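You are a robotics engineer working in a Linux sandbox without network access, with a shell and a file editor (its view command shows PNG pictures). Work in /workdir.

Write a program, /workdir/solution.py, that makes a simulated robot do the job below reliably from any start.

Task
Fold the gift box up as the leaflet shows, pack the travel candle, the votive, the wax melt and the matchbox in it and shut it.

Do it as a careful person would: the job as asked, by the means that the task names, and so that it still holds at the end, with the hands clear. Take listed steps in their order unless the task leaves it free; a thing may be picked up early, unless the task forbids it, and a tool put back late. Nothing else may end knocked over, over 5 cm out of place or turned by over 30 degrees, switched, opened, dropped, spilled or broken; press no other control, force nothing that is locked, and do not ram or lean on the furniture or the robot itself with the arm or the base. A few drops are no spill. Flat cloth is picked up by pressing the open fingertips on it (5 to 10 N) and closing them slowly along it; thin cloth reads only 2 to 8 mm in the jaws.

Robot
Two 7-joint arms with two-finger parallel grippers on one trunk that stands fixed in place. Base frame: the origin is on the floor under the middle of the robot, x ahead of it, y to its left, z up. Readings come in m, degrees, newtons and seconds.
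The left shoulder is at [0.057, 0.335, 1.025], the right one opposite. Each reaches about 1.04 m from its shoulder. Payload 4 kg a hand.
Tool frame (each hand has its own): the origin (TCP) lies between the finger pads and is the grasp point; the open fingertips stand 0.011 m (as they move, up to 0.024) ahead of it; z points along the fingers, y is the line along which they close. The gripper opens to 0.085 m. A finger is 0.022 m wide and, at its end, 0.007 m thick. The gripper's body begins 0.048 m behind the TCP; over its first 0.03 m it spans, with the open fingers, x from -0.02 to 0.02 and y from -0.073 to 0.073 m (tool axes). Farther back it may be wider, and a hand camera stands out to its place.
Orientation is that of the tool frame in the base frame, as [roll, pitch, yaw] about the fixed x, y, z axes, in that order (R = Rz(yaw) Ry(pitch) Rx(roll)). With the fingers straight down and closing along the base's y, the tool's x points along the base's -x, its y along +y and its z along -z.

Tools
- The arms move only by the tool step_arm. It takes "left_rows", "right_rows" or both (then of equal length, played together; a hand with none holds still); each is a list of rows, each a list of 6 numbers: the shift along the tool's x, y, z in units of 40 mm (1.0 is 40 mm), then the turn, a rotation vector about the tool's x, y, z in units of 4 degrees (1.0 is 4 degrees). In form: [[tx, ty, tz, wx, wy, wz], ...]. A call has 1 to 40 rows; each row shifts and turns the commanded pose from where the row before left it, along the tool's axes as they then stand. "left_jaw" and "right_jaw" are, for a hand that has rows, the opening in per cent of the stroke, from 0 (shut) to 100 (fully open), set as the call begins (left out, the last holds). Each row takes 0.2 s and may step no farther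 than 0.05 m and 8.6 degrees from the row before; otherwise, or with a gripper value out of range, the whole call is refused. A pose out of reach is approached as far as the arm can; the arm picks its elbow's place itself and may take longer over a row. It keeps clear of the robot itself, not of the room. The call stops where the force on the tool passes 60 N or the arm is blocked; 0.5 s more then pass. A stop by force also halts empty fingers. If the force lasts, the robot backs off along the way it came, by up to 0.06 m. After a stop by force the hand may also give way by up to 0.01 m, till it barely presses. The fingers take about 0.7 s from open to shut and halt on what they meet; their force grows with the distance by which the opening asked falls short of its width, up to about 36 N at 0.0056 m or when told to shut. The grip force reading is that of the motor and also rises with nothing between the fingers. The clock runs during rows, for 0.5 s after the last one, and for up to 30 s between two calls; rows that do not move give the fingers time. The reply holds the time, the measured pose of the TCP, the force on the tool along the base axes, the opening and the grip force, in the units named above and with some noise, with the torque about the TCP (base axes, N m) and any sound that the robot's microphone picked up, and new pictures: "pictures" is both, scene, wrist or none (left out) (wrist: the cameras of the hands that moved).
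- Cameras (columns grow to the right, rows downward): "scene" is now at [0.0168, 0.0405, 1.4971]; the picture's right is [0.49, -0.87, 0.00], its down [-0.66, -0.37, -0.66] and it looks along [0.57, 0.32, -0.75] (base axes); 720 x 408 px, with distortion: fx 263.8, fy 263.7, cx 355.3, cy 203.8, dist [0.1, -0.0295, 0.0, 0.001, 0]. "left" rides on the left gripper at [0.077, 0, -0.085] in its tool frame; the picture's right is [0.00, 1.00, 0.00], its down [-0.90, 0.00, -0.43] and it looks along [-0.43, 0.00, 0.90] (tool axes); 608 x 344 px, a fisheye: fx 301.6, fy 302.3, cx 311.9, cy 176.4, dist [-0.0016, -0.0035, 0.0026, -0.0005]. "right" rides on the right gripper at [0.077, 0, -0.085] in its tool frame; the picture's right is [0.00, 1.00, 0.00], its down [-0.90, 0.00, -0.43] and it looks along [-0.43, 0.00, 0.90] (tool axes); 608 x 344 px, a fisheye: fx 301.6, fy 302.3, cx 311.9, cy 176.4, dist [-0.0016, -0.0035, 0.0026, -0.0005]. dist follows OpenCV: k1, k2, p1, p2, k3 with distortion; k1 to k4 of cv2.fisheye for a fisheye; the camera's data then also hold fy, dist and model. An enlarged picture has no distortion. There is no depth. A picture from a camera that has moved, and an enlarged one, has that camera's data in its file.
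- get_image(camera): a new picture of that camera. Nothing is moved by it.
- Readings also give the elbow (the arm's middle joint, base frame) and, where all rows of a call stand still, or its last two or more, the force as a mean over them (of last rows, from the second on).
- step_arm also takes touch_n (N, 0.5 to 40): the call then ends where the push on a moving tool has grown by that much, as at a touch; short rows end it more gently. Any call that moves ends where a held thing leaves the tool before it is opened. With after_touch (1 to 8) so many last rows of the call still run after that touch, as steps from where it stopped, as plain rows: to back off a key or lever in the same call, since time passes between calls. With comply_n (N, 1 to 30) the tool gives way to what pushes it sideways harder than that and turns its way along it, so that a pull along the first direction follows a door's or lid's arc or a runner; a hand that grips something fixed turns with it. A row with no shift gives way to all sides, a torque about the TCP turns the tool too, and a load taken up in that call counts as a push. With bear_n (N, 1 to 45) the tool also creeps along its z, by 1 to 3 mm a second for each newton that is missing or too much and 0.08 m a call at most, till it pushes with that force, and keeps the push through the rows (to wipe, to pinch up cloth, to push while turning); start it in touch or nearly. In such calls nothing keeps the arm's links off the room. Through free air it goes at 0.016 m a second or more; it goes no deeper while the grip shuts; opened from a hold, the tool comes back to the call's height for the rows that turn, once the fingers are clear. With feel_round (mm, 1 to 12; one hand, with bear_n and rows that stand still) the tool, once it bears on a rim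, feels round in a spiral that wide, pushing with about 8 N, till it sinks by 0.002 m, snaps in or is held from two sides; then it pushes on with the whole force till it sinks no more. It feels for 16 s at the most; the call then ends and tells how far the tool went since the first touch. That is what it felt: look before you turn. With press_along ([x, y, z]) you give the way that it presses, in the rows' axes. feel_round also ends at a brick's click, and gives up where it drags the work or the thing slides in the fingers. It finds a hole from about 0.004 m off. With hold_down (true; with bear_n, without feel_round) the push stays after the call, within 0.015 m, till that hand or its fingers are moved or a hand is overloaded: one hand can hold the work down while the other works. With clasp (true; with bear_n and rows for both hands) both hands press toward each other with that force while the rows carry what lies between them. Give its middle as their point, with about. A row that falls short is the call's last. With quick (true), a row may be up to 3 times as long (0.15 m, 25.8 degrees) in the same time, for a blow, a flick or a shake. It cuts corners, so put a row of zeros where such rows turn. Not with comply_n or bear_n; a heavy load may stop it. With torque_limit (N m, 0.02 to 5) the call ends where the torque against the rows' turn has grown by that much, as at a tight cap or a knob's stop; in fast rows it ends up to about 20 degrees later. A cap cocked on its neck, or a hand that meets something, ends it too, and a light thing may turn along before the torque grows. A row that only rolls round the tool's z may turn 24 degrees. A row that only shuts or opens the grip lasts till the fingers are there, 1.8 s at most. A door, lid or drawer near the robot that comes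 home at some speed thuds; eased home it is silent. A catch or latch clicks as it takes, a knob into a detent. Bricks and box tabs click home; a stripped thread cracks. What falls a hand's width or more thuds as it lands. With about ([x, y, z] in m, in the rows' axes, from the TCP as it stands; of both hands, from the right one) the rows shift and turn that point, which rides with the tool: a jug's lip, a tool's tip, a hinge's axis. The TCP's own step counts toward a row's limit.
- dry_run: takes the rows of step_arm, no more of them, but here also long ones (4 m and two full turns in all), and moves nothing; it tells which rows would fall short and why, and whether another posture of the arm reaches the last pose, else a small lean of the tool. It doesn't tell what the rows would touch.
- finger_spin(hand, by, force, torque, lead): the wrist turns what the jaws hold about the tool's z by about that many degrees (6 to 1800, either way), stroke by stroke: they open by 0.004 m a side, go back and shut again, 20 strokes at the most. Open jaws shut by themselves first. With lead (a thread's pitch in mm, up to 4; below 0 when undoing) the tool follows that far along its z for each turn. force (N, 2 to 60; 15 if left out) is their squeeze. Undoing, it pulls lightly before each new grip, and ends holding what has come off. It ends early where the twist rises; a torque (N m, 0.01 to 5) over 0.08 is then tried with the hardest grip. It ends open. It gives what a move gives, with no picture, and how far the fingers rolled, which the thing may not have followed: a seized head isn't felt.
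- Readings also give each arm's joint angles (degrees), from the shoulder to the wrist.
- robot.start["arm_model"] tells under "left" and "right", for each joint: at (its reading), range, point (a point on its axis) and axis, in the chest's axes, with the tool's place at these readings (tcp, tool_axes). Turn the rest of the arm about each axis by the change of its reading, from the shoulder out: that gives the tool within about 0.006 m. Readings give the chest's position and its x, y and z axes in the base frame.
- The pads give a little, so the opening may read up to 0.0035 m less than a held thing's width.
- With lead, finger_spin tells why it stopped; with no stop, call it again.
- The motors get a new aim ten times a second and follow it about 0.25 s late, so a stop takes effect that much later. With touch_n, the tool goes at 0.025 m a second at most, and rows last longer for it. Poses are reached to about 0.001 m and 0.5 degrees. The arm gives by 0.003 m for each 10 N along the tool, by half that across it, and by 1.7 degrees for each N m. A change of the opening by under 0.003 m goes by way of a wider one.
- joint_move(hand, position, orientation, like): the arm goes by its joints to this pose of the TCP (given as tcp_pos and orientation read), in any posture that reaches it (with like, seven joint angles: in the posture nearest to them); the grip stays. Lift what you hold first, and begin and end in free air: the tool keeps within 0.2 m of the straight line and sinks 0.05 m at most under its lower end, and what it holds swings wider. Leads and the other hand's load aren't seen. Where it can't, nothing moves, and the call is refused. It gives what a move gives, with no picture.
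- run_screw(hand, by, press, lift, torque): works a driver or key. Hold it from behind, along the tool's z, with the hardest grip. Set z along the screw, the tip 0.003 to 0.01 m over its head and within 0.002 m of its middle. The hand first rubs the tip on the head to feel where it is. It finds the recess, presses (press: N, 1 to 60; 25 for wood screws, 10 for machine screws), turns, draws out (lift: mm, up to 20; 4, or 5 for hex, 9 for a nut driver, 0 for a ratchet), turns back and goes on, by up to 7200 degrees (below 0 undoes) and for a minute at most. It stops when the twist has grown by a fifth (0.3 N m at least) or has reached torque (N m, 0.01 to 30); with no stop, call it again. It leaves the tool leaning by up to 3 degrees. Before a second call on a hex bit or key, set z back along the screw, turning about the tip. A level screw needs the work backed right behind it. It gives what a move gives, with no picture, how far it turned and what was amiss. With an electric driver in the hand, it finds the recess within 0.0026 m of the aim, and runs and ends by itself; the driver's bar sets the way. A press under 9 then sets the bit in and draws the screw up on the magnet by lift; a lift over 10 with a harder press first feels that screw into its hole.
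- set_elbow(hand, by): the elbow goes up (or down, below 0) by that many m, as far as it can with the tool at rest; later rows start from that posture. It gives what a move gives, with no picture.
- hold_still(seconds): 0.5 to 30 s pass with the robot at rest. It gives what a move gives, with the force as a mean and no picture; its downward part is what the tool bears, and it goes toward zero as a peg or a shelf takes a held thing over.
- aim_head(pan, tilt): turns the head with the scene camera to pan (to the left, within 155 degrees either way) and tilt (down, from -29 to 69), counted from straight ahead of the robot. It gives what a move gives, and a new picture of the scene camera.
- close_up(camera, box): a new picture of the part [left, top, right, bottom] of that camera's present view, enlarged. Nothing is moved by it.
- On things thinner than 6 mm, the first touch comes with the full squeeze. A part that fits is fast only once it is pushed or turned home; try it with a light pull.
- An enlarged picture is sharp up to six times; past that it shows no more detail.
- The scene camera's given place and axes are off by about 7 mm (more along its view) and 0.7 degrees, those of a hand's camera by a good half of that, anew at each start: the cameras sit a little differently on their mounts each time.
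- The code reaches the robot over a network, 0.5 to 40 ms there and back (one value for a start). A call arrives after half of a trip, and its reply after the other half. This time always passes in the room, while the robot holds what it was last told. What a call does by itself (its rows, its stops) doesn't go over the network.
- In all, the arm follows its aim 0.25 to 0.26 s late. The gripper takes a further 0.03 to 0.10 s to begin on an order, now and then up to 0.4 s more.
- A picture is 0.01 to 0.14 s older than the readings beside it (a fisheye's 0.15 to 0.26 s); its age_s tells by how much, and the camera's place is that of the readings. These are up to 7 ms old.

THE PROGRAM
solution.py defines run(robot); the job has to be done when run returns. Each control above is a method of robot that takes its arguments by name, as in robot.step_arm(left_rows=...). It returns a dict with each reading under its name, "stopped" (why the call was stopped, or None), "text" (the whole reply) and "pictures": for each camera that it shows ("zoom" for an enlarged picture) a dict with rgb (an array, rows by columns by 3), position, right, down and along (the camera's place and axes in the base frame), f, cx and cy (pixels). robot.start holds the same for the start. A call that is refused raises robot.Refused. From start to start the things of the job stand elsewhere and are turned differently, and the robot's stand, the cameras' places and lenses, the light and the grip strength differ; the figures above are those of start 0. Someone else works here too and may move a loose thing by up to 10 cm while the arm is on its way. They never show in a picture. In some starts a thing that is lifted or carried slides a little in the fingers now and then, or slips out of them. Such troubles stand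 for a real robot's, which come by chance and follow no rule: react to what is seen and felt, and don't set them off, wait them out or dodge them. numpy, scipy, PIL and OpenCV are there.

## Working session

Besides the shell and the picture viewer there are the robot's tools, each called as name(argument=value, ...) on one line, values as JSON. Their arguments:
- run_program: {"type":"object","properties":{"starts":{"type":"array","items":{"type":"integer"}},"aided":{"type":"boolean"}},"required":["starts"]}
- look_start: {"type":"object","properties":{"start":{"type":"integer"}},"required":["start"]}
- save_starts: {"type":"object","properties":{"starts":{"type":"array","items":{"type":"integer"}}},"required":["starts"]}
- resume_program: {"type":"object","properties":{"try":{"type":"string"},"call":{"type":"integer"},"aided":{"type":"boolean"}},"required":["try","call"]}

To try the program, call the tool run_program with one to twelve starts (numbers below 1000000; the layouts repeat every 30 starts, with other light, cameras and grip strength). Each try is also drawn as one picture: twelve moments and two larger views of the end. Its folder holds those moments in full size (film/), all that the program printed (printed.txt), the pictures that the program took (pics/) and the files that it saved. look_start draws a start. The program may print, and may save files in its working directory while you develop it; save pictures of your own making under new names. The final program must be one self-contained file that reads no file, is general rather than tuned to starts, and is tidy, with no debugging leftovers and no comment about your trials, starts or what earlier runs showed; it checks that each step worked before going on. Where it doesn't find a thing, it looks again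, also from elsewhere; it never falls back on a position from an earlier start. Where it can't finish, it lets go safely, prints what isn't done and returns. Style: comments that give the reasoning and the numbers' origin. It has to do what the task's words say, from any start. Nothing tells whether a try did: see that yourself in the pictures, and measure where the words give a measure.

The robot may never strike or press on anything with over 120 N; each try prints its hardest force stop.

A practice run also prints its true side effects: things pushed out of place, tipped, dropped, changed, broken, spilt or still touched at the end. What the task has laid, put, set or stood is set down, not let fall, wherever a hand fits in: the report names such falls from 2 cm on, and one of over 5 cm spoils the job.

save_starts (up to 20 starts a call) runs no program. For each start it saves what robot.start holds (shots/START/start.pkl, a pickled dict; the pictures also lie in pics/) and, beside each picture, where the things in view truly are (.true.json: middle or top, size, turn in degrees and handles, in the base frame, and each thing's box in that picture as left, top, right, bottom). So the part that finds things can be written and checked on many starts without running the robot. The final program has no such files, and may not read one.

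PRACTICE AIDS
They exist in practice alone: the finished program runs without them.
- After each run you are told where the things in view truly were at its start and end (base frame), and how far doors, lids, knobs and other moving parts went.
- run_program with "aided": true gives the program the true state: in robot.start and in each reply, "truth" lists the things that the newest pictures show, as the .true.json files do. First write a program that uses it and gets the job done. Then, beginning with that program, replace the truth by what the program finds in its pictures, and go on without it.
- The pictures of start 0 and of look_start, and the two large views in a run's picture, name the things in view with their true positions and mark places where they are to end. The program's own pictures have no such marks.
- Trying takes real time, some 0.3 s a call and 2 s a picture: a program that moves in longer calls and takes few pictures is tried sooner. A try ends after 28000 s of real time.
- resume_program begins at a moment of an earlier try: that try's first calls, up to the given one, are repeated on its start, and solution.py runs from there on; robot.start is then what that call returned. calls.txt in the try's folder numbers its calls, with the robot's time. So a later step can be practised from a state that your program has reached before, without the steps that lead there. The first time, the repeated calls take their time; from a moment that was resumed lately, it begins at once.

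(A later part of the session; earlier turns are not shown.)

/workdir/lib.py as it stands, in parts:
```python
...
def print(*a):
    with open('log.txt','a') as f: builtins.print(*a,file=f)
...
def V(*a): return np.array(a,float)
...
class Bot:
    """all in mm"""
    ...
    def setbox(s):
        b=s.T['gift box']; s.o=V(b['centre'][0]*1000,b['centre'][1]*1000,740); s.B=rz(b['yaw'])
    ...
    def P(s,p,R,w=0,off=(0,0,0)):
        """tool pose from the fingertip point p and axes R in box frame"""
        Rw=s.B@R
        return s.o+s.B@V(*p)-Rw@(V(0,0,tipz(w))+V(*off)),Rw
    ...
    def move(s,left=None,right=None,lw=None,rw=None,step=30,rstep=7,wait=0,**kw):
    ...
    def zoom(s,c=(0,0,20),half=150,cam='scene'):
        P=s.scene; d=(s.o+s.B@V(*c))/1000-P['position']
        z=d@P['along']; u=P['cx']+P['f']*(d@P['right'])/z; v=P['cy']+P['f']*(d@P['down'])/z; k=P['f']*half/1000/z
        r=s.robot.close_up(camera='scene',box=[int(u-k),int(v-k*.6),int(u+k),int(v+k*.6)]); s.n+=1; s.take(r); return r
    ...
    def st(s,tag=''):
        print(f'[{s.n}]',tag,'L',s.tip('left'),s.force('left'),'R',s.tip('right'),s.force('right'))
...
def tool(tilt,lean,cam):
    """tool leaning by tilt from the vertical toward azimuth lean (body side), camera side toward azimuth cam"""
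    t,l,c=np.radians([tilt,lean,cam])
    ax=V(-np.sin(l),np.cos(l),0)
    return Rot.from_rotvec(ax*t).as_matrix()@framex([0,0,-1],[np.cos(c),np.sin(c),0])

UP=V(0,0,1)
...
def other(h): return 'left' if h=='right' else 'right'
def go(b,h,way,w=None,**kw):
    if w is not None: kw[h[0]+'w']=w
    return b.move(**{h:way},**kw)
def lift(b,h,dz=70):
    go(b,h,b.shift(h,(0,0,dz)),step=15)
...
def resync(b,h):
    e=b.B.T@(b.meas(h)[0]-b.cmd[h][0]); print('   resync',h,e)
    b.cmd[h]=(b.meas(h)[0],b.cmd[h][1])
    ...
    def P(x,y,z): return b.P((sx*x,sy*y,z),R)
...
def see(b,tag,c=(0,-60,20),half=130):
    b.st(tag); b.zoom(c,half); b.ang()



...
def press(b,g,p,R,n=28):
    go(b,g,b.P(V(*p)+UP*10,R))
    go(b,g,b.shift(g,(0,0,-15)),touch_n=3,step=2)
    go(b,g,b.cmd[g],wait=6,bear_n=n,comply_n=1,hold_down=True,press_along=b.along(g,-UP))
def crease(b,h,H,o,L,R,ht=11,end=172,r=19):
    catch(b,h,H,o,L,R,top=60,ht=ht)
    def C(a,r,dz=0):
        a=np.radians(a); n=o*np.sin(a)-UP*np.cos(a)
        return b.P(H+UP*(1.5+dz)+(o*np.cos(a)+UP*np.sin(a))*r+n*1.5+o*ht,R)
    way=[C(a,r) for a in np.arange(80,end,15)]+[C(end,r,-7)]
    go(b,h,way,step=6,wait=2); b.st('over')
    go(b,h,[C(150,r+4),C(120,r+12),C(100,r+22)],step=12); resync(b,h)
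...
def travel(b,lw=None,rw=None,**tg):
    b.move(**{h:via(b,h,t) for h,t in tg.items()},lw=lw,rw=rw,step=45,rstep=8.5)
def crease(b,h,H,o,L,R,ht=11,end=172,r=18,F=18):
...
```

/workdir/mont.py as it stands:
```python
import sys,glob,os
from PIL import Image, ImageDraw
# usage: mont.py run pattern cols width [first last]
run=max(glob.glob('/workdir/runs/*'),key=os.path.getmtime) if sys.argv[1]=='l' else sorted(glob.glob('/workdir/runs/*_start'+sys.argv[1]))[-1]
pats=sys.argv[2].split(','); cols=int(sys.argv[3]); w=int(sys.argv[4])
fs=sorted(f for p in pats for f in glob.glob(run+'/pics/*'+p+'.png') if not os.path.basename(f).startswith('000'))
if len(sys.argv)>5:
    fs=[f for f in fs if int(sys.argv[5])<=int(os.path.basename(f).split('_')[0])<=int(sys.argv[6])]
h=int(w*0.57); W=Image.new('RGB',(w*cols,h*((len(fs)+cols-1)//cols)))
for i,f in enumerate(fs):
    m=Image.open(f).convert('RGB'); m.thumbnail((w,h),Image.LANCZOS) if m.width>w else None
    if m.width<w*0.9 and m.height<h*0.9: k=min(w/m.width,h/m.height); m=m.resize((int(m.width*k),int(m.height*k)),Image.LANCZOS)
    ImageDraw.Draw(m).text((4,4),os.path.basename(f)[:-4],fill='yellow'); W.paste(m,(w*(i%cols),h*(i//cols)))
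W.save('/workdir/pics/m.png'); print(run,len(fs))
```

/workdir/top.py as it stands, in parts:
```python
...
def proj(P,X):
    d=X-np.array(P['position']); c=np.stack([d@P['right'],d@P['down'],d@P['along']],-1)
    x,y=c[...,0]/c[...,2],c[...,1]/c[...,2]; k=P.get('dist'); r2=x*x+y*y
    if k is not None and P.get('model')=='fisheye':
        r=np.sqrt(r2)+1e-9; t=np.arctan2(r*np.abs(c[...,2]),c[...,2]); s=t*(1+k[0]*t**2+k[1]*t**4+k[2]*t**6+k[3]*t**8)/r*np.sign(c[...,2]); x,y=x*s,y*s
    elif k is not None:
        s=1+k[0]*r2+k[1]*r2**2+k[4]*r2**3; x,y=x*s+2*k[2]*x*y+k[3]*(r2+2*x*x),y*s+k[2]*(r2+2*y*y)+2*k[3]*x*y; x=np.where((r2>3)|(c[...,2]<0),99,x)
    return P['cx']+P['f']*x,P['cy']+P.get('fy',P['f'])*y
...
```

```bash
cd /workdir; ls runs | tail -40; ls runs/004_start3/pics; ls shots/1 shots/1/pics; python3 -c "
import json
t=json.load(open('shots/1/pics/000_scene.true.json'))
t=t.get('things',t) if isinstance(t,dict) else t
for a in t: print(a)
"
```

```text
003_start3
004_start3
005_start1
006_start1
007_start1
008_start1
009_start1
010_start1
011_start1
011_start28
012_start28
013_start1
013_start28
014_start1
015_start1
016_start1
017_start1
018_start1
019_start1
020_start1
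021_start1
022_start1
023_start1
024_start1
025_start1
026_start1
027_start1
028_start1
029_start1
030_start1
031_start1
032_start1
033_start1
034_start1
035_start1
036_start1
037_start1
000_left.json
000_left.png
000_right.json
000_right.png
000_scene.json
000_scene.png
002_scene.json
002_scene.png
003_zoom.json
003_zoom.png
004_zoom.json
004_zoom.png
005_zoom.json
005_zoom.png
006_zoom.json
006_zoom.png
007_zoom.json
007_zoom.png
008_left.json
008_left.png
008_scene.json
008_scene.png
009_left.json
009_left.png
009_scene.json
009_scene.png
010_left.json
010_left.png
010_scene.json
010_scene.png
shots/1:
pics
start.pkl

shots/1/pics:
000_left.json
000_left.png
000_left.true.json
000_right.json
000_right.png
000_right.true.json
000_scene.json
000_scene.png
000_scene.true.json
{'name': 'gift box', 'centre': [0.456, -0.012, 0.741], 'size': [0.143, 0.128, 0.003], 'yaw': -96.0, 'tilt': 0, 'foot_top_z': [0.74, 0.743], 'box': [335, 181, 379, 215]}
{'name': 'travel candle', 'centre': [0.413, 0.299, 0.753], 'size': [0.048, 0.048, 0.026], 'yaw': 32.0, 'tilt': 0, 'foot_top_z': [0.74, 0.766], 'box': [257, 199, 274, 215]}
{'name': 'gift box inside', 'top': [0.457, -0.013, 0.743], 'size': [0.116, 0.091], 'yaw': -96.0}
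{'name': 'votive', 'centre': [0.376, -0.165, 0.754], 'size': [0.041, 0.041, 0.028], 'yaw': -50.0, 'tilt': 0, 'foot_top_z': [0.74, 0.768], 'box': [396, 209, 410, 222]}
{'name': 'wax melt', 'centre': [0.503, 0.171, 0.749], 'size': [0.046, 0.042, 0.018], 'yaw': 31.0, 'tilt': 0, 'foot_top_z': [0.74, 0.758], 'box': [300, 179, 313, 191]}
{'name': 'matchbox', 'centre': [0.425, -0.25, 0.748], 'size': [0.053, 0.036, 0.017], 'yaw': -29.0, 'tilt': 0, 'foot_top_z': [0.74, 0.757], 'box': [418, 194, 434, 212]}
{'name': 'gift box left side', 'centre': [0.466, 0.076, 0.741], 'moves': 'turns', 'axis': [0.99, -0.11, 0.0], 'pivot': [0.464, 0.059, 0.741], 'now': 0.0, 'shut_open': [90.0, 0.0], 'box': [325, 181, 340, 211]}
{'name': 'gift box left front ear', 'centre': [0.384, 0.085, 0.741], 'handles': [[0.368, 0.079, 0.741]], 'moves': 'turns', 'axis': [0.11, 0.99, 0.0], 'pivot': [0.405, 0.084, 0.741], 'now': 0.0, 'shut_open': [90.0, 0.0], 'box': [324, 209, 334, 222]}
{'name': 'gift box right side', 'centre': [0.446, -0.101, 0.741], 'moves': 'turns', 'axis': [-0.99, 0.11, 0.0], 'pivot': [0.448, -0.083, 0.741], 'now': 0.0, 'shut_open': [90.0, 0.0], 'box': [376, 184, 388, 215]}
{'name': 'gift box left back ear', 'centre': [0.546, 0.067, 0.741], 'handles': [[0.559, 0.058, 0.741]], 'moves': 'turns', 'axis': [-0.11, -0.99, 0.0], 'pivot': [0.526, 0.07, 0.741], 'now': 0.0, 'shut_open': [90.0, 0.0], 'box': [331, 172, 341, 181]}
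{'name': 'gift box right front ear', 'centre': [0.364, -0.091, 0.741], 'handles': [[0.349, -0.086, 0.741]], 'moves': 'turns', 'axis': [0.11, 0.99, 0.0], 'pivot': [0.385, -0.095, 0.741], 'now': 0.0, 'shut_open': [90.0, 0.0], 'box': [377, 214, 386, 227]}
{'name': 'gift box right back ear', 'centre': [0.526, -0.11, 0.741], 'handles': [[0.541, -0.107, 0.741]], 'moves': 'turns', 'axis': [-0.11, -0.99, 0.0], 'pivot': [0.506, -0.108, 0.741], 'now': 0.0, 'shut_open': [90.0, 0.0], 'box': [379, 175, 388, 185]}
{'name': 'gift box front wall', 'centre': [0.374, -0.003, 0.741], 'moves': 'turns', 'axis': [0.11, 0.99, 0.0], 'pivot': [0.392, -0.005, 0.741], 'now': -0.0, 'shut_open': [90.0, 0.0], 'box': [333, 212, 377, 225]}
{'name': 'gift box wall top', 'centre': [0.354, -0.001, 0.741], 'moves': 'turns', 'axis': [0.11, 0.99, 0.0], 'pivot': [0.357, -0.001, 0.741], 'now': 0.0, 'shut_open': [90.0, 0.0], 'box': [334, 221, 375, 226]}
{'name': 'gift box inner wall', 'centre': [0.333, 0.001, 0.741], 'handles': [[0.324, 0.002, 0.741]], 'moves': 'turns', 'axis': [0.11, 0.99, 0.0], 'pivot': [0.35, -0.001, 0.741], 'now': 0.0, 'shut_open': [90.0, 0.0], 'box': [334, 222, 375, 236]}
{'name': 'gift box back wall', 'centre': [0.537, -0.021, 0.741], 'moves': 'turns', 'axis': [-0.11, -0.99, 0.0], 'pivot': [0.519, -0.019, 0.741], 'now': -0.0, 'shut_open': [90.0, 0.0], 'box': [340, 173, 379, 184]}
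```

View /workdir/shots/1/pics/000_scene.png

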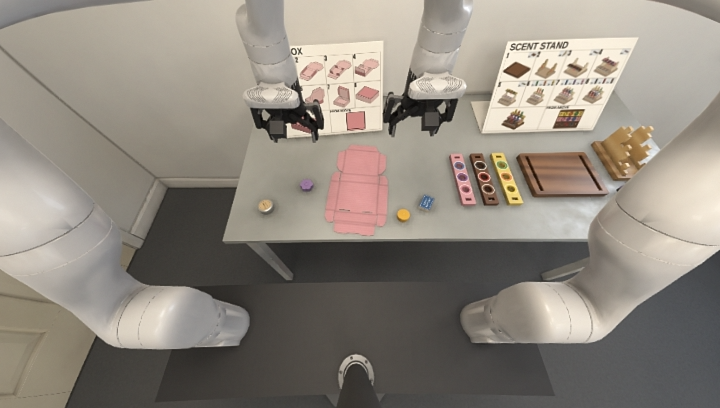

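```bash
cd /workdir; ./M 1 | tail -50; tail -n 12 runs/037_start1/calls.txt | cut -c1-200; cat e2.py
```

```text
/workdir/runs/037_start1
[12] push L [14.2  7.6  3. ] [-1.3 -1.4 28.2] R [ -1.1 250.1  -0.4] [-0.7  3.8  2.5]
[13] up L [14.4  7.4  3. ] [-1.1 -0.5 27.3] R [ -0.6 188.  119.1] [-1.2  3.1  3.6]
   resync right [-1.7 -1.2 -1.6]
[14] caught L [14.5  7.5  3. ] [-1.6 -1.4 27.9] R [ -1.7 255.8  58.4] [-0.6 -0.3  0.1]
[15]  BW=0 L=20 LF=1 | box [0. 0. 1.] yaw -96.0 tilt 0
[17] behind L [14.5  7.5  3. ] [-0.7 -1.8 27.8] R [  1.3 220.2  26.6] [0.  0.5 0.7]
[18]  BW=0 L=14 LF=1 | box [0. 0. 1.] yaw -96.0 tilt 0
[19] 65 L [14.5  7.5  2.9] [-0.7 -1.4 28.7] R [  0.2 136.8 120.4] [0.3 1.3 0.3]
[20]  BW=6 L=59 LF=2 | box [0. 0. 1.] yaw -96.0 tilt 0
[21] grip L [14.5  7.5  3. ] [-0.9 -1.2 27.9] R [ -0.2 149.  121.6] [-0.1 -2.3  0.2]
[22]  BW=17 L=48 LF=25 | box [0. 0. 1.] yaw -96.0 tilt 0
0.0028
[23] (25, 40) L [14.5  7.6  3. ] [-1.5 -1.2 28. ] R [ -0.1 143.9 129.2] [ 0.6 -3.9 -5.9]
[24]  BW=29 L=37 LF=23 | box [0. 0. 1.] yaw -96.0 tilt 0
[25] (45, 30) L [14.6  7.6  3. ] [-1.  -1.  28.3] R [ -0.  118.4 145.5] [ 0.1 -2.9 -9.8]
[26]  BW=49 L=26 LF=14 | box [1.  0.1 1. ] yaw -96.0 tilt 0
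[27] (70, 25) L [15.6  6.8  4.7] [ 0.3 -7.  27.7] R [  2.2  72.8 159.6] [  1.4   8.7 -13.2]
[28]  BW=68 L=22 LF=0 | box [2.  0.2 3. ] yaw -97.0 tilt 2
[29] (92, 15) L [11.2  6.1  5.4] [ -7.9 -12.7  24.1] R [  5.1  38.6 157.5] [  4.9  11.8 -13. ]
[30]  BW=79 L=25 LF=-14 | box [-2.3  2.8  4. ] yaw -109.0 tilt 2
  STOP stopped in row 5 (left hand): the force on the tool passed its limit a []
[31] (70, 10) L [11.7  9.9  7.6] [-0.1 -4.4  5.8] R [  4.1  68.4 161.5] [-0.9  3.5 -2.9]
[32]  BW=65 L=30 LF=-6 | box [0.4 6.1 5. ] yaw -99.0 tilt 3
[33] (45, 10) L [10.5 10.5  4.5] [-0.5 -0.6  3.3] R [ -0.2 152.2 128.1] [-1.1 -0.8  0.6]
[34]  BW=27 L=37 LF=24 | box [0.5 5.1 2. ] yaw -96.0 tilt 0
[35] (20, 10) L [10.8 10.3  4.5] [ 0.1 -0.7  4.3] R [ -1.2 196.6  79.7] [-0.8  2.8  3. ]
[36]  BW=0 L=39 LF=50 | box [0.5 5.1 2. ] yaw -95.0 tilt 0
[37] (0, 0) L [10.7 10.1  4.4] [ 0.5 -1.6  4.5] R [ -0.8 212.4   6.9] [-0.8  1.7  1.4]
[38]  BW=0 L=0 LF=89 | box [ 2.5 -4.8  2. ] yaw -95.0 tilt 0
[39] let L [ 8.6 29.2 53.3] [-0.2 -0.6  0.3] R [ -1.2 211.6   6.4] [-0.1 -0.4  1.1]
[40]  BW=7 L=5 LF=89 | box [ 3.4 -3.7 18. ] yaw -95.0 tilt 12
[41] let L [-23.5  47.6 123.2] [-0.3 -0.1  0.2] R [ -1.1 211.7   6.4] [0.1 0.  1.1]
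[42]  BW=7 LLW=-3 L=5 LF=89 RLW=0 | box [ 3.4 -3.7 18. ] yaw -95.0 tilt 12
112 184.3 s step_arm
113 184.3 s close_up
114 186.6 s step_arm
115 186.6 s close_up
116 188.6 s step_arm
117 188.6 s close_up
118 190.7 s step_arm
119 190.7 s close_up
120 193.0 s step_arm
121 193.0 s close_up
122 195.2 s step_arm
123 195.2 s close_up
def run(robot):
    b=Bot(robot); b.o=V(0,0,740); b.B=np.eye(3)
    def rep(tag):
        for h in ('left','right'):
            q=b.r[h+'_joint angles']; print(tag,round(b.r['time'],1),h,V(*q),'psi',round(swivel(h,q)), 'model',ik(h,*b.meas(h),swivel(h,q))[0])
    def both(x,y,z,t,l,c,**k):
        b.move(left=b.P((x,y,z),tool(t,l,c)),right=b.P((x,-y,z),tool(t,-l,-c)),step=45,rstep=8.5,**k); rep((x,y,z,t,l,c))
    rep('start')
    both(450,150,200,0,0,-90); both(450,150,200,0,0,0); both(450,150,200,0,0,0,wait=10); both(600,150,200,0,0,0); both(350,150,120,0,0,0)
    both(450,150,120,0,0,60); both(450,150,120,0,0,0); both(450,150,120,30,90,0); both(450,150,120,30,0,0); both(450,150,120,30,180,0); both(450,150,200,0,0,0)
    b.r=robot.set_elbow(hand='left',by=-0.08); rep('elbow'); print(b.r['text'][:300])
    both(450,150,200,0,0,0,wait=10); both(500,150,200,0,0,0); both(400,150,200,0,0,0)
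    p,R=b.P((450,-150,200),tool(0,0,-100)); q=ik('right',p,R,30)[0]; print('like',q)
    b.r=robot.joint_move(hand='right',position=list(p/1000),orientation=list(Rot.from_matrix(R).as_euler('xyz',degrees=True)),like=list(q)); rep('jm'); print(b.r['text'][:300])
    b.sync('right'); b.move(right=b.shift('right',(50,0,0))); rep('after')
    r=robot.dry_run(right_rows=[[0,0,0,0,0,40]]); print(r)
    r=robot.dry_run(right_rows=[[0,0,0,0,0,-40]]); print(r)
    r=robot.dry_run(right_rows=[[-8,0,0,0,0,0]]); print(r)
```

```bash
cd /workdir; python3 - <<E
from PIL import Image
ims=[Image.open(f'runs/004_start3/pics/00{i}_zoom.png') for i in (3,4,5,6,7)]
print([i.size for i in ims])
W=Image.new('RGB',(1440,411*3))
for k,i in enumerate(ims): W.paste(i,(720*(k%2),411*(k//2)))
W.save('pics/m.png')
E
```

```text
[(720, 411), (720, 411), (720, 411), (720, 411), (720, 411)]
```

View /workdir/pics/m.png

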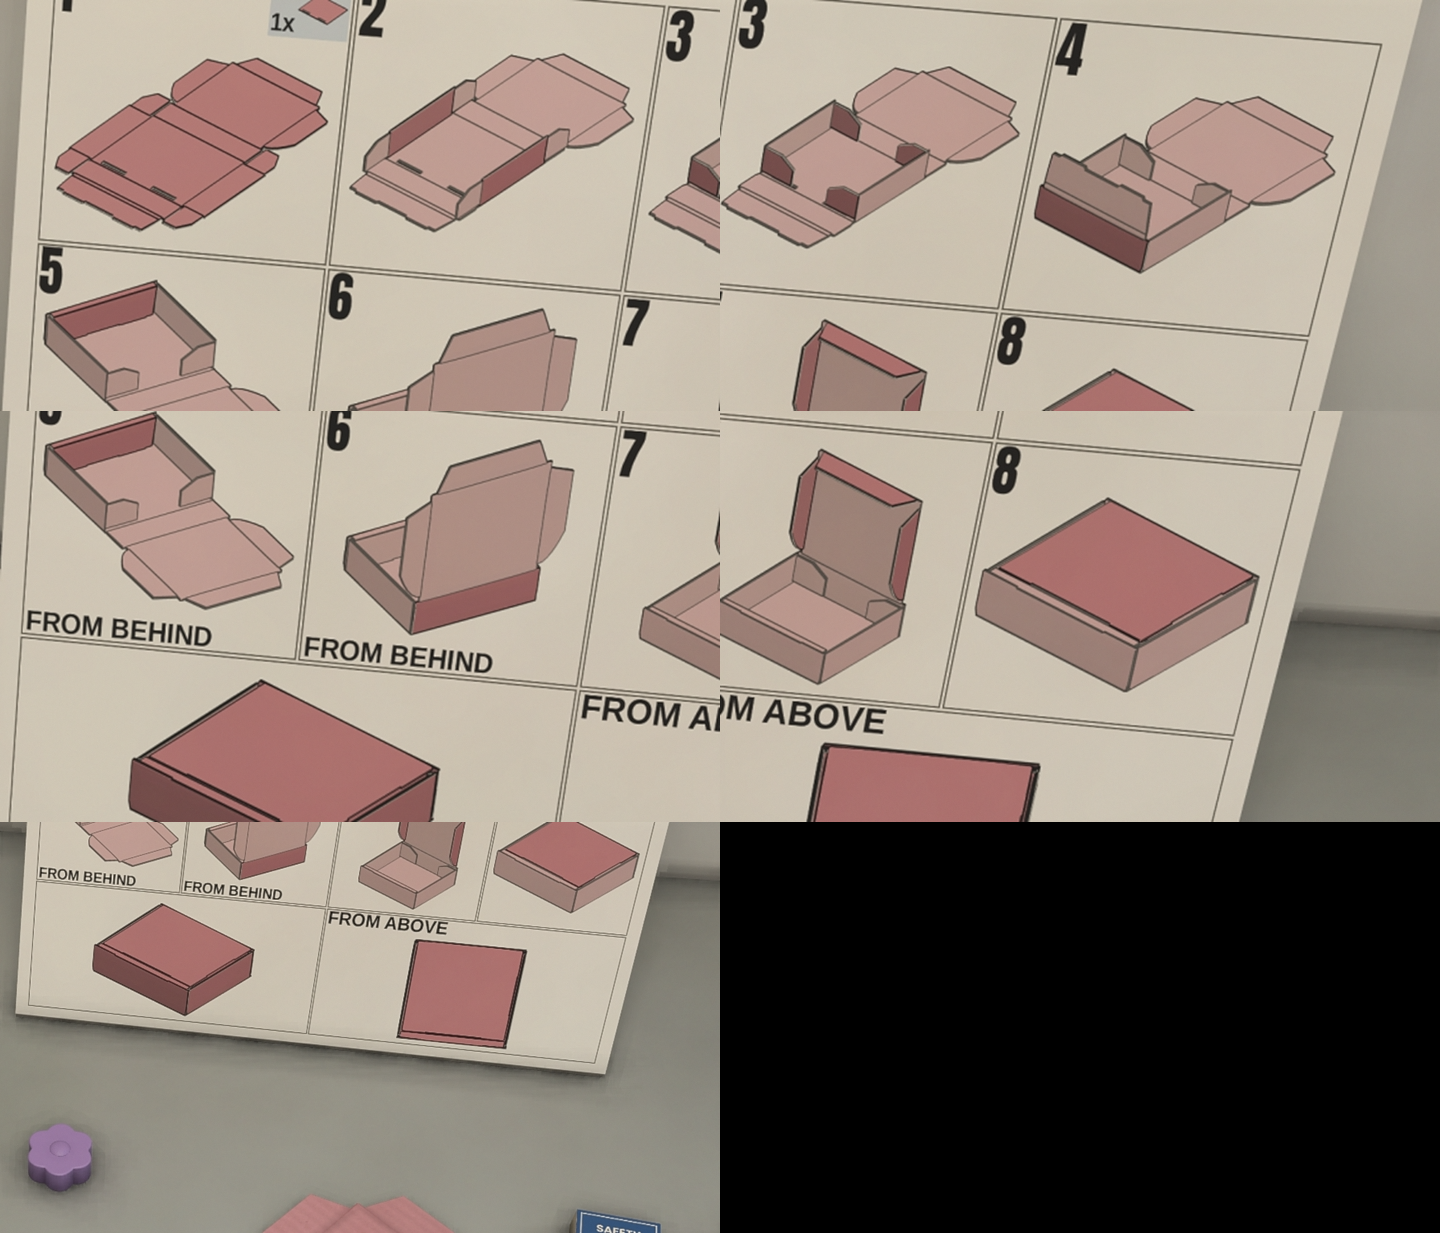

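```bash
cd /workdir; for r in 032 033 034 035; do echo == $r; grep -v via runs/${r}_start1/log.txt | sed 's/ IW=9.//;s/ LBE=8.//;s/ RBE=8.//;s/ FW=[89].//;s/ [LR]S=8.//g;s/ WT=8.//;s/ [LR]FE=[89].//g' | tail -n 14; tail -n 3 runs/${r}_start1/calls.txt; done
```

```text
== 032
[20] wing L [-29.1 156.8  52.4] [ 0.7 -0.1 -0.7] R [124.5 160.   79.4] [ 0.4  0.2 -0.1]
[21]  BW=-0 LLW=0 L=0 LF=0 RLW=79 | box [-2.9 -1.3  2. ] yaw -96.0 tilt 0
  STOP stopped in row 5 (right hand): the force on the tool changed by as muc []
  STOP stopped in row 5 (left hand): the force on the tool changed by as much []
[29] push L [-103.3  160.8   -0.2] [-13.4  -1.3   3.5] R [ 27.1 161.3   2.8] [ 2.4 -1.7 27.8]
[30] up L [-89.6 161.   22.8] [-11.6  -1.7   8.6] R [ 28.9 161.2   2.9] [ 5.7 -0.7 27.2]
   resync left [15.2 -1.2 -1. ]
[32] caught BW=-0 LLW=24 L=0 LF=0 RLW=79 | box [3.9 1.4 2. ] yaw -96.0 tilt 0
[33] second L [-90.4 161.1  16.5] [-7.9 -2.   3. ] R [ 28.9 161.3   2.9] [ 6.8 -2.4 28.1]
[34] over L [-58.6 162.2   7.7] [0.5 0.3 5.8] R [ 28.9 161.3   2.9] [ 5.7 -1.7 28. ]
   resync left [-0.2  0.7 -0.1]
   resync right [  4.8  -4.6 -18.5]
[37] wing L [-124.6  161.1   78.2] [ 0.7  0.4 -0.5] R [ 29.7 155.1  54.4] [-0.2 -0.3  0.4]
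[38]  BW=-0 LLW=82 L=0 LF=0 RLW=79 | box [ 4.1 -0.6  2. ] yaw -96.0 tilt 0
118 205.6 s step_arm
119 207.1 s step_arm
120 207.1 s close_up
== 033
120 207.1 s close_up
121 207.1 s get_image
122 215.6 s step_arm
== 034
[13] caught BW=-0 LLW=82 L=0 LF=28 RLW=79 | box [-4.6 -4.5  2. ] yaw -98.0 tilt 0
[14] second L [-21.6 137.1   7. ] [-1.1 -7.6 29.1] R [ -0.3 237.7  18.8] [-1.3  5.3  1.5]
[15] over L [-21.6 137.1   7. ] [-1.  -6.7 28.4] R [ -1.1 212.1   5.8] [0.8 0.2 6.4]
   resync right [-1.5  0.2  1.9]
   resync left [ -2.8  -4.4 -18.6]
[18] flap L [-24.8 135.4  58.4] [ 0.4 -0.8 -0.4] R [  1.5 239.5  59.5] [-0.1 -0.5  1.2]
[19]  BW=-0 LLW=82 L=0 LF=84 RLW=79 | box [-6.4 -5.7  2. ] yaw -98.0 tilt 0
  STOP stopped in row 5 (left hand): the force on the tool changed by as much []
  STOP stopped in row 8 (right hand): the force on the tool changed by as muc []
[25] touch L [-10.9 -10.2   2.9] [-0.4 -2.2 28.5] R [  1.5 229.8   3.9] [0.3 2.2 0.3]
[26] 45 L [-10.8 -10.3   2.9] [-1.1 -1.2 29. ] R [  2.3 182.4 101.8] [-0.   0.9  1. ]
[27]  BW=10 L=41 LF=90 | box [0. 0. 1.] yaw -98.0 tilt 0
[28] 90 L [-10.8 -10.3   2.9] [ 1.3 -2.4 29. ] R [  1.1  70.1 140. ] [-0.4  0.2  0.2]
[29]  BW=0 L=20 RLW=79 | box [0. 0. 1.] yaw -98.0 tilt 0
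147 252.3 s close_up
148 254.8 s step_arm
149 254.8 s close_up
== 035
[9]  BW=14 LLW=82 L=59 LF=84 RLW=79 | box [-0.9 -1.1  4. ] yaw -99.0 tilt 2
[10] 122 L [-20.  -62.   39.6] [-0.4 -9.  25.6] R [ -1.3  53.8 128.4] [ 2.3 23.8 26.2]
[11]  LLW=81 L=95 LF=84 RLW=77 | box [-0.6 -3.1 11. ] yaw -99.0 tilt 8
  STOP stopped in row 3 (right hand): the arm was blocked; the commanded pose []
[12] (88, 45) L [-20.9 -65.   39.6] [ -1.7 -12.1  26.9] R [  7.1  53.6 123.2] [-1.   4.3  0. ]
[13]  LLW=81 L=95 LF=84 RLW=76 | box [  3.7 -11.6   6. ] yaw -104.0 tilt 4
  STOP stopped in row 8 (right hand): the arm was blocked; the commanded pose []
[14] (90, 55) L [-21.6 -63.6  39.5] [ -2.4 -10.5  23.5] R [ 12.   56.6 113.9] [1.3 4.5 0.2]
[15]  LBE=104 LLW=81 L=95 LF=84 RLW=75 | box [  5.3 -16.4   2. ] yaw -107.0 tilt 0
  STOP stopped in row 9 (right hand): the arm was blocked; the commanded pose []
[16] (90, 65) L [-22.  -66.6  38.7] [ 0.4 -0.  -0.4] R [ 12.5  57.1 101.9] [ 0.8  1.1 -0.1]
[17]  BW=3 LLW=81 L=53 LF=84 RLW=75 | box [ -19.2 -165.3    1. ] yaw -109.0 tilt 0
[18] (90, 72) L [-22.4 -66.7  39.4] [ 0.   0.  -0.7] R [ 0.7 -6.6 63.6] [ 0.4 -0.1  0.3]
[19]  BW=2 LLW=81 L=53 LF=84 RLW=75 | box [ -20.5 -184.7    2. ] yaw -108.0 tilt 0
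166 278.4 s close_up
167 280.7 s step_arm
168 280.7 s close_up
```

```bash
cd /workdir; cat > e1.py <<'E'
def over(b,h,H,o,L,R,ht=11,end=172,r=18):
    def X(u,z): return b.P(H+o*(u+ht)+UP*z,R)
    def C(a,r,dz=0):
        a=np.radians(a); return X(r*np.cos(a)+1.5*np.sin(a),1.5+dz+r*np.sin(a)-1.5*np.cos(a))
    go(b,h,[X(L+8,50),X(L+8,6)],w=0,step=20)
    go(b,h,[X(L+2,3),X(L-4,5),X(L*.55,11),X(L*.2,15)],step=6); b.st('second')
    way=[C(a,r) for a in np.arange(100,end,15)]+[C(end,r,-7)]
    go(b,h,way,step=6,wait=2); b.st('over')
    go(b,h,[C(150,r+4),C(120,r+12),C(100,r+22)],step=12); resync(b,h)
def run(robot):
    b=Bot(robot); b.setbox()
    go(b,'right',b.cmd['right'],w=30,wait=2); lift(b,'right',80); see(b,'free',(0,100,40),200); b.setbox()
    R=tool(0,0,-90); RH=tool(28,-135,135)
    travel(b,right=b.P((30,265,80),R),left=b.P((-20,150,90),RH),rw=0)
    b.move(left=b.P((-20,150,40),RH))
    press(b,'left',(-20,150,2),RH); see(b,'held',(0,100,40),200); b.setbox()
    over(b,'right',V(0,217.3,0),V(0,1,0),26,R); see(b,'flap',(0,100,40),200)
    lift(b,'left',50); resync(b,'left')
    for h,sx in (('right',1),('left',-1)):
        g=other(h); RH=tool(28,90+90*sx,-90); R=tool(0,0,90-90*sx)
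        travel(b,**{g:b.P((-25*sx,160,70),RH),h:b.P((125*sx,160,80),R)})
        b.move(**{g:b.P((-25*sx,160,30),RH)})
        press(b,g,(-25*sx,160,2),RH); b.zoom((0,100,20),200); b.setbox()
        crease(b,h,V(67*sx,160,0),V(sx,0,0),25.4,R)
        go(b,h,b.P((125*sx,160,80),R)); lift(b,g,60); resync(b,g); see(b,'wing',(0,100,40),200); b.setbox()
E
cat lib.py e1.py > solution.py
```

```text
(no output)
```

resume_program(try="037_start1", call=123, aided=true)

```text
start 1: the program ran to its end; ended at 285 s after 54 calls; force stops 3, the hardest at 90 N; side effects: none; picture: runs/038_start1/film.png
truly, at the start (base frame, m): gift box middle [0.456, -0.012, 0.741], turned -96.0 degrees; travel candle middle [0.413, 0.299, 0.753], turned 32.0 degrees; gift box inside top [0.457, -0.013, 0.743], turned -96.0 degrees; votive middle [0.376, -0.165, 0.754], turned -50.0 degrees; wax melt middle [0.503, 0.171, 0.749], turned 31.0 degrees; matchbox middle [0.425, -0.25, 0.748], turned -29.0 degrees; gift box left side middle [0.466, 0.076, 0.741], turned to 0.0 degrees (shut 90.0, open 0.0); gift box left front ear middle [0.384, 0.085, 0.741], turned to 0.0 degrees (shut 90.0, open 0.0); gift box right side middle [0.446, -0.101, 0.741], turned to 0.0 degrees (shut 90.0, open 0.0); gift box left back ear middle [0.546, 0.067, 0.741], turned to 0.0 degrees (shut 90.0, open 0.0); gift box right front ear middle [0.364, -0.091, 0.741], turned to 0.0 degrees (shut 90.0, open 0.0); gift box right back ear middle [0.526, -0.11, 0.741], turned to 0.0 degrees (shut 90.0, open 0.0); gift box front wall middle [0.374, -0.003, 0.741], turned to -0.0 degrees (shut 90.0, open 0.0); gift box wall top middle [0.354, -0.001, 0.741], turned to 0.0 degrees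 (shut 90.0, open 0.0); gift box inner wall middle [0.333, 0.001, 0.741], turned to 0.0 degrees (shut 90.0, open 0.0); gift box back wall middle [0.537, -0.021, 0.741], turned to -0.0 degrees (shut 90.0, open 0.0)
truly, at the end (base frame, m): gift box middle [0.46, 0.253, 0.756], turned 179.0 degrees; travel candle middle [0.416, 0.325, 0.753], turned 44.0 degrees; gift box inside top [0.46, 0.251, 0.757], turned 179.0 degrees; votive middle [0.376, -0.165, 0.754], turned -50.0 degrees; wax melt middle [0.559, 0.212, 0.749], turned 4.0 degrees; matchbox middle [0.425, -0.25, 0.748], turned -29.0 degrees; gift box lid middle [0.456, 0.097, 0.752], turned to 10.1 degrees (shut 90.0, open 0.0); gift box right lid wing middle [0.376, 0.097, 0.752], turned to 0.8 degrees (shut 90.0, open 0.0); gift box lid flap middle [0.455, 0.042, 0.775], turned to 89.8 degrees (shut 90.0, open 0.0); gift box left lid wing middle [0.523, 0.096, 0.765], turned to 88.6 degrees (shut 90.0, open 0.0); gift box right back ear middle [0.406, 0.188, 0.759], turned to 80.4 degrees (shut 90.0, open 0.0); gift box back wall middle [0.458, 0.173, 0.742], turned to 13.1 degrees (shut 90.0, open 0.0); gift box left back ear middle [0.51, 0.187, 0.759], turned to 84.3 degrees (shut 90.0, open 0.0); gift box right side middle [0.388, 0.25, 0.773], turned to 88.6 degrees (shut 90.0, open 0.0); gift box left side middle [0.531, 0.247, 0.773], turned to 88.6 degrees (shut 90.0, open 0.0); gift box wall top middle [0.461, 0.304, 0.805], turned to 87.1 degrees (shut 90.0, open 0.0)
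truly, parts that move: gift box left side turns from 90 (shut) to 0 (open) degrees: 0 at the start, 0 to 88.7 on the way, 88.6 at the end; gift box left front ear turns from 90 (shut) to 0 (open) degrees: 0 at the start, 0 to 0 on the way, 0 at the end; gift box right side turns from 90 (shut) to 0 (open) degrees: 0 at the start, 0 to 88.7 on the way, 88.6 at the end; gift box left back ear turns from 90 (shut) to 0 (open) degrees: 0 at the start, 0 to 88.3 on the way, 84.3 at the end; gift box right front ear turns from 90 (shut) to 0 (open) degrees: 0 at the start, 0 to 0 on the way, 0 at the end; gift box right back ear turns from 90 (shut) to 0 (open) degrees: 0 at the start, 0 to 88.3 on the way, 80.4 at the end; gift box front wall turns from 90 (shut) to 0 (open) degrees: -0 at the start, -0 to 89.1 on the way, 89.1 at the end; gift box wall top turns from 90 (shut) to 0 (open) degrees: 0 at the start, 0 to 87.2 on the way, 87.1 at the end
```

```bash
cd /workdir; ./M 1; python3 mont.py l zoom 3 480
```

```text
/workdir/runs/038_start1
[3] free L [-26.1  51.7 123.2] [-0.5  0.7  0.3] R [ -0.3 214.8  83.7] [ 1.   0.2 -0.4]
[4]  BW=9 LLW=-5 L=10 LF=50 RLW=0 | box [-0.2 -9.1  1. ] yaw -95.0 tilt 0
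[9] held L [-20.2 151.7   2.8] [-2.3 -4.3 20.4] R [ 30.3 264.1  76.7] [-0.   0.  -0.2]
[10]  BW=10 LLW=0 L=10 LF=50 RLW=1 | box [ 0.6  5.1 29. ] yaw -95.0 tilt 20
[12] second L [-20.8 146.7   2.8] [ 0.1 -2.3 26.9] R [  0.9 232.6  12.1] [-1.2  1.7  0.2]
[13] over L [-20.8 146.7   2.8] [ 0.1 -2.2 25.9] R [  0.8 212.    3.8] [ 2.7 -0.3  9.9]
   resync right [-0.1 -0.8 -3.5]
[14] flap L [-20.8 146.7   2.8] [ 0.1 -2.7 26.5] R [  0.1 222.   37.7] [-0.4 -0.4  0.8]
[15]  BW=10 LLW=0 L=10 LF=91 RLW=1 | box [ 0.  0. 29.] yaw -95.0 tilt 20
   resync left [ -4.8  -4.  -20.9]
  STOP stopped in row 20 (right hand): the force on the tool passed its limit []
  STOP stopped in row 16 (left hand): the arm was blocked (hand on the other  []
  STOP stopped in row 4 (left hand): the arm was blocked (hand on the other a []
  STOP stopped in row 24 (right hand): the force on the tool passed its limit []
[26] push L [-77.7 262.6   2. ] [ 0.3 -0.1  0.8] R [120.6 153.    0.6] [1.7 0.1 3. ]
[27] up L [-77.7 262.6   2. ] [ 1.2 -0.7  1. ] R [110.4 153.9  18.9] [-0.6  0.2  0.2]
   resync right [-0.8 -1.  -1.6]
[29] caught BW=13 LLW=-5 L=11 LF=90 RLW=1 | box [-21.4 -58.2  16. ] yaw 178.0 tilt 13
[30] second L [-77.8 262.6   2. ] [ 0.1 -0.6  0. ] R [ 83.5 161.5  15.5] [0.3 1.  1. ]
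[31] over L [-77.7 262.6   2. ] [ 0.2 -0.4  0.9] R [ 61.4 161.4  -0.2] [-0.2  0.6  1.3]
   resync right [1.1 1.1 1.1]
   resync left [ -1.5  -2.3 -18.7]
[34] wing L [-78.4 263.4  61.5] [-0.9  0.8 -0.3] R [123.7 159.4  80.1] [ 0.7  0.2 -0.7]
[35]  BW=13 LLW=-5 L=10 LF=90 RLW=1 | box [-21.6 -61.4  16. ] yaw 179.0 tilt 13
[45] push L [-101.7  158.5    1.2] [-14.7   0.7   0.1] R [ 27.5 156.    2.9] [ 2.1  2.1 28.3]
[46] up L [-88.4 158.9  23.8] [-8.7 -0.9  5.7] R [ 27.5 156.    2.9] [ 2.5  0.9 28.4]
   resync left [10.  -0.1 -0.9]
[48] caught BW=13 LLW=22 L=9 LF=90 RLW=1 | box [ 3.   0.1 31. ] yaw 179.0 tilt 22
[49] second L [-89.3 159.2  17.5] [-6.5 -1.6  4. ] R [ 27.5 156.    2.9] [ 3.8  0.6 28. ]
[50] over L [-61.9 160.8   3.7] [-0.2 -1.7  8. ] R [ 27.5 156.    2.9] [ 3.3  0.9 28.5]
   resync left [-1.6 -0.1  0.8]
   resync right [  4.6   3.  -18. ]
[53] wing L [-124.4  159.7   78.8] [-0.1 -0.2 -0.4] R [ 30.6 160.2  44.7] [-0.1  0.6 -0.5]
[54]  BW=13 LLW=89 L=10 LF=90 RLW=1 | box [ 2.1 -4.  16. ] yaw 179.0 tilt 13
/workdir/runs/038_start1 10
```

```bash
cd /workdir; cat runs/004_start3/pics/008_left.json; python3 - <<'E'
import json,numpy as np,cv2
from top import proj
t=json.load(open('shots/3/pics/000_scene.true.json')); t=t.get('things',t) if isinstance(t,dict) else t
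b=[a for a in t if a['name']=='gift box'][0]; print(b)
c=np.array(b['centre']); a=np.radians(b['yaw']); ex=np.array([np.cos(a),np.sin(a),0]); ey=np.array([-np.sin(a),np.cos(a),0])
ims=[]
for n in ('008','009','010'):
    P=json.load(open(f'runs/004_start3/pics/{n}_left.json')); im=cv2.imread(f'runs/004_start3/pics/{n}_left.png')
    k=2.2; xs=np.arange(-120,120,1/k); ys=np.arange(255,-155,-1/k); X,Y=np.meshgrid(xs,ys)
    W=np.array([c[0],c[1],0.743])+X[...,None]*ex/1000+Y[...,None]*ey/1000
    u,v=proj(P,W); ims.append(cv2.remap(im,u.astype('f'),v.astype('f'),cv2.INTER_CUBIC))
cv2.imwrite('pics/m.png',np.hstack(ims))
E
```

```text
{"position": [0.3812, -0.0039, 0.9297], "right": [0.6552, 0.7555, 0.0019], "down": [0.7555, -0.6552, -0.0025], "along": [-0.0007, 0.003, -1.0], "f": 301.6, "cx": 311.9, "cy": 176.4, "fy": 302.3, "dist": [-0.0016, -0.0035, 0.0026, -0.0005], "model": "fisheye", "age_s": 0.202}{'name': 'gift box', 'centre': [0.428, -0.037, 0.741], 'size': [0.143, 0.128, 0.003], 'yaw': -131.0, 'tilt': 0, 'foot_top_z': [0.74, 0.743], 'box': [354, 198, 418, 256]}
```

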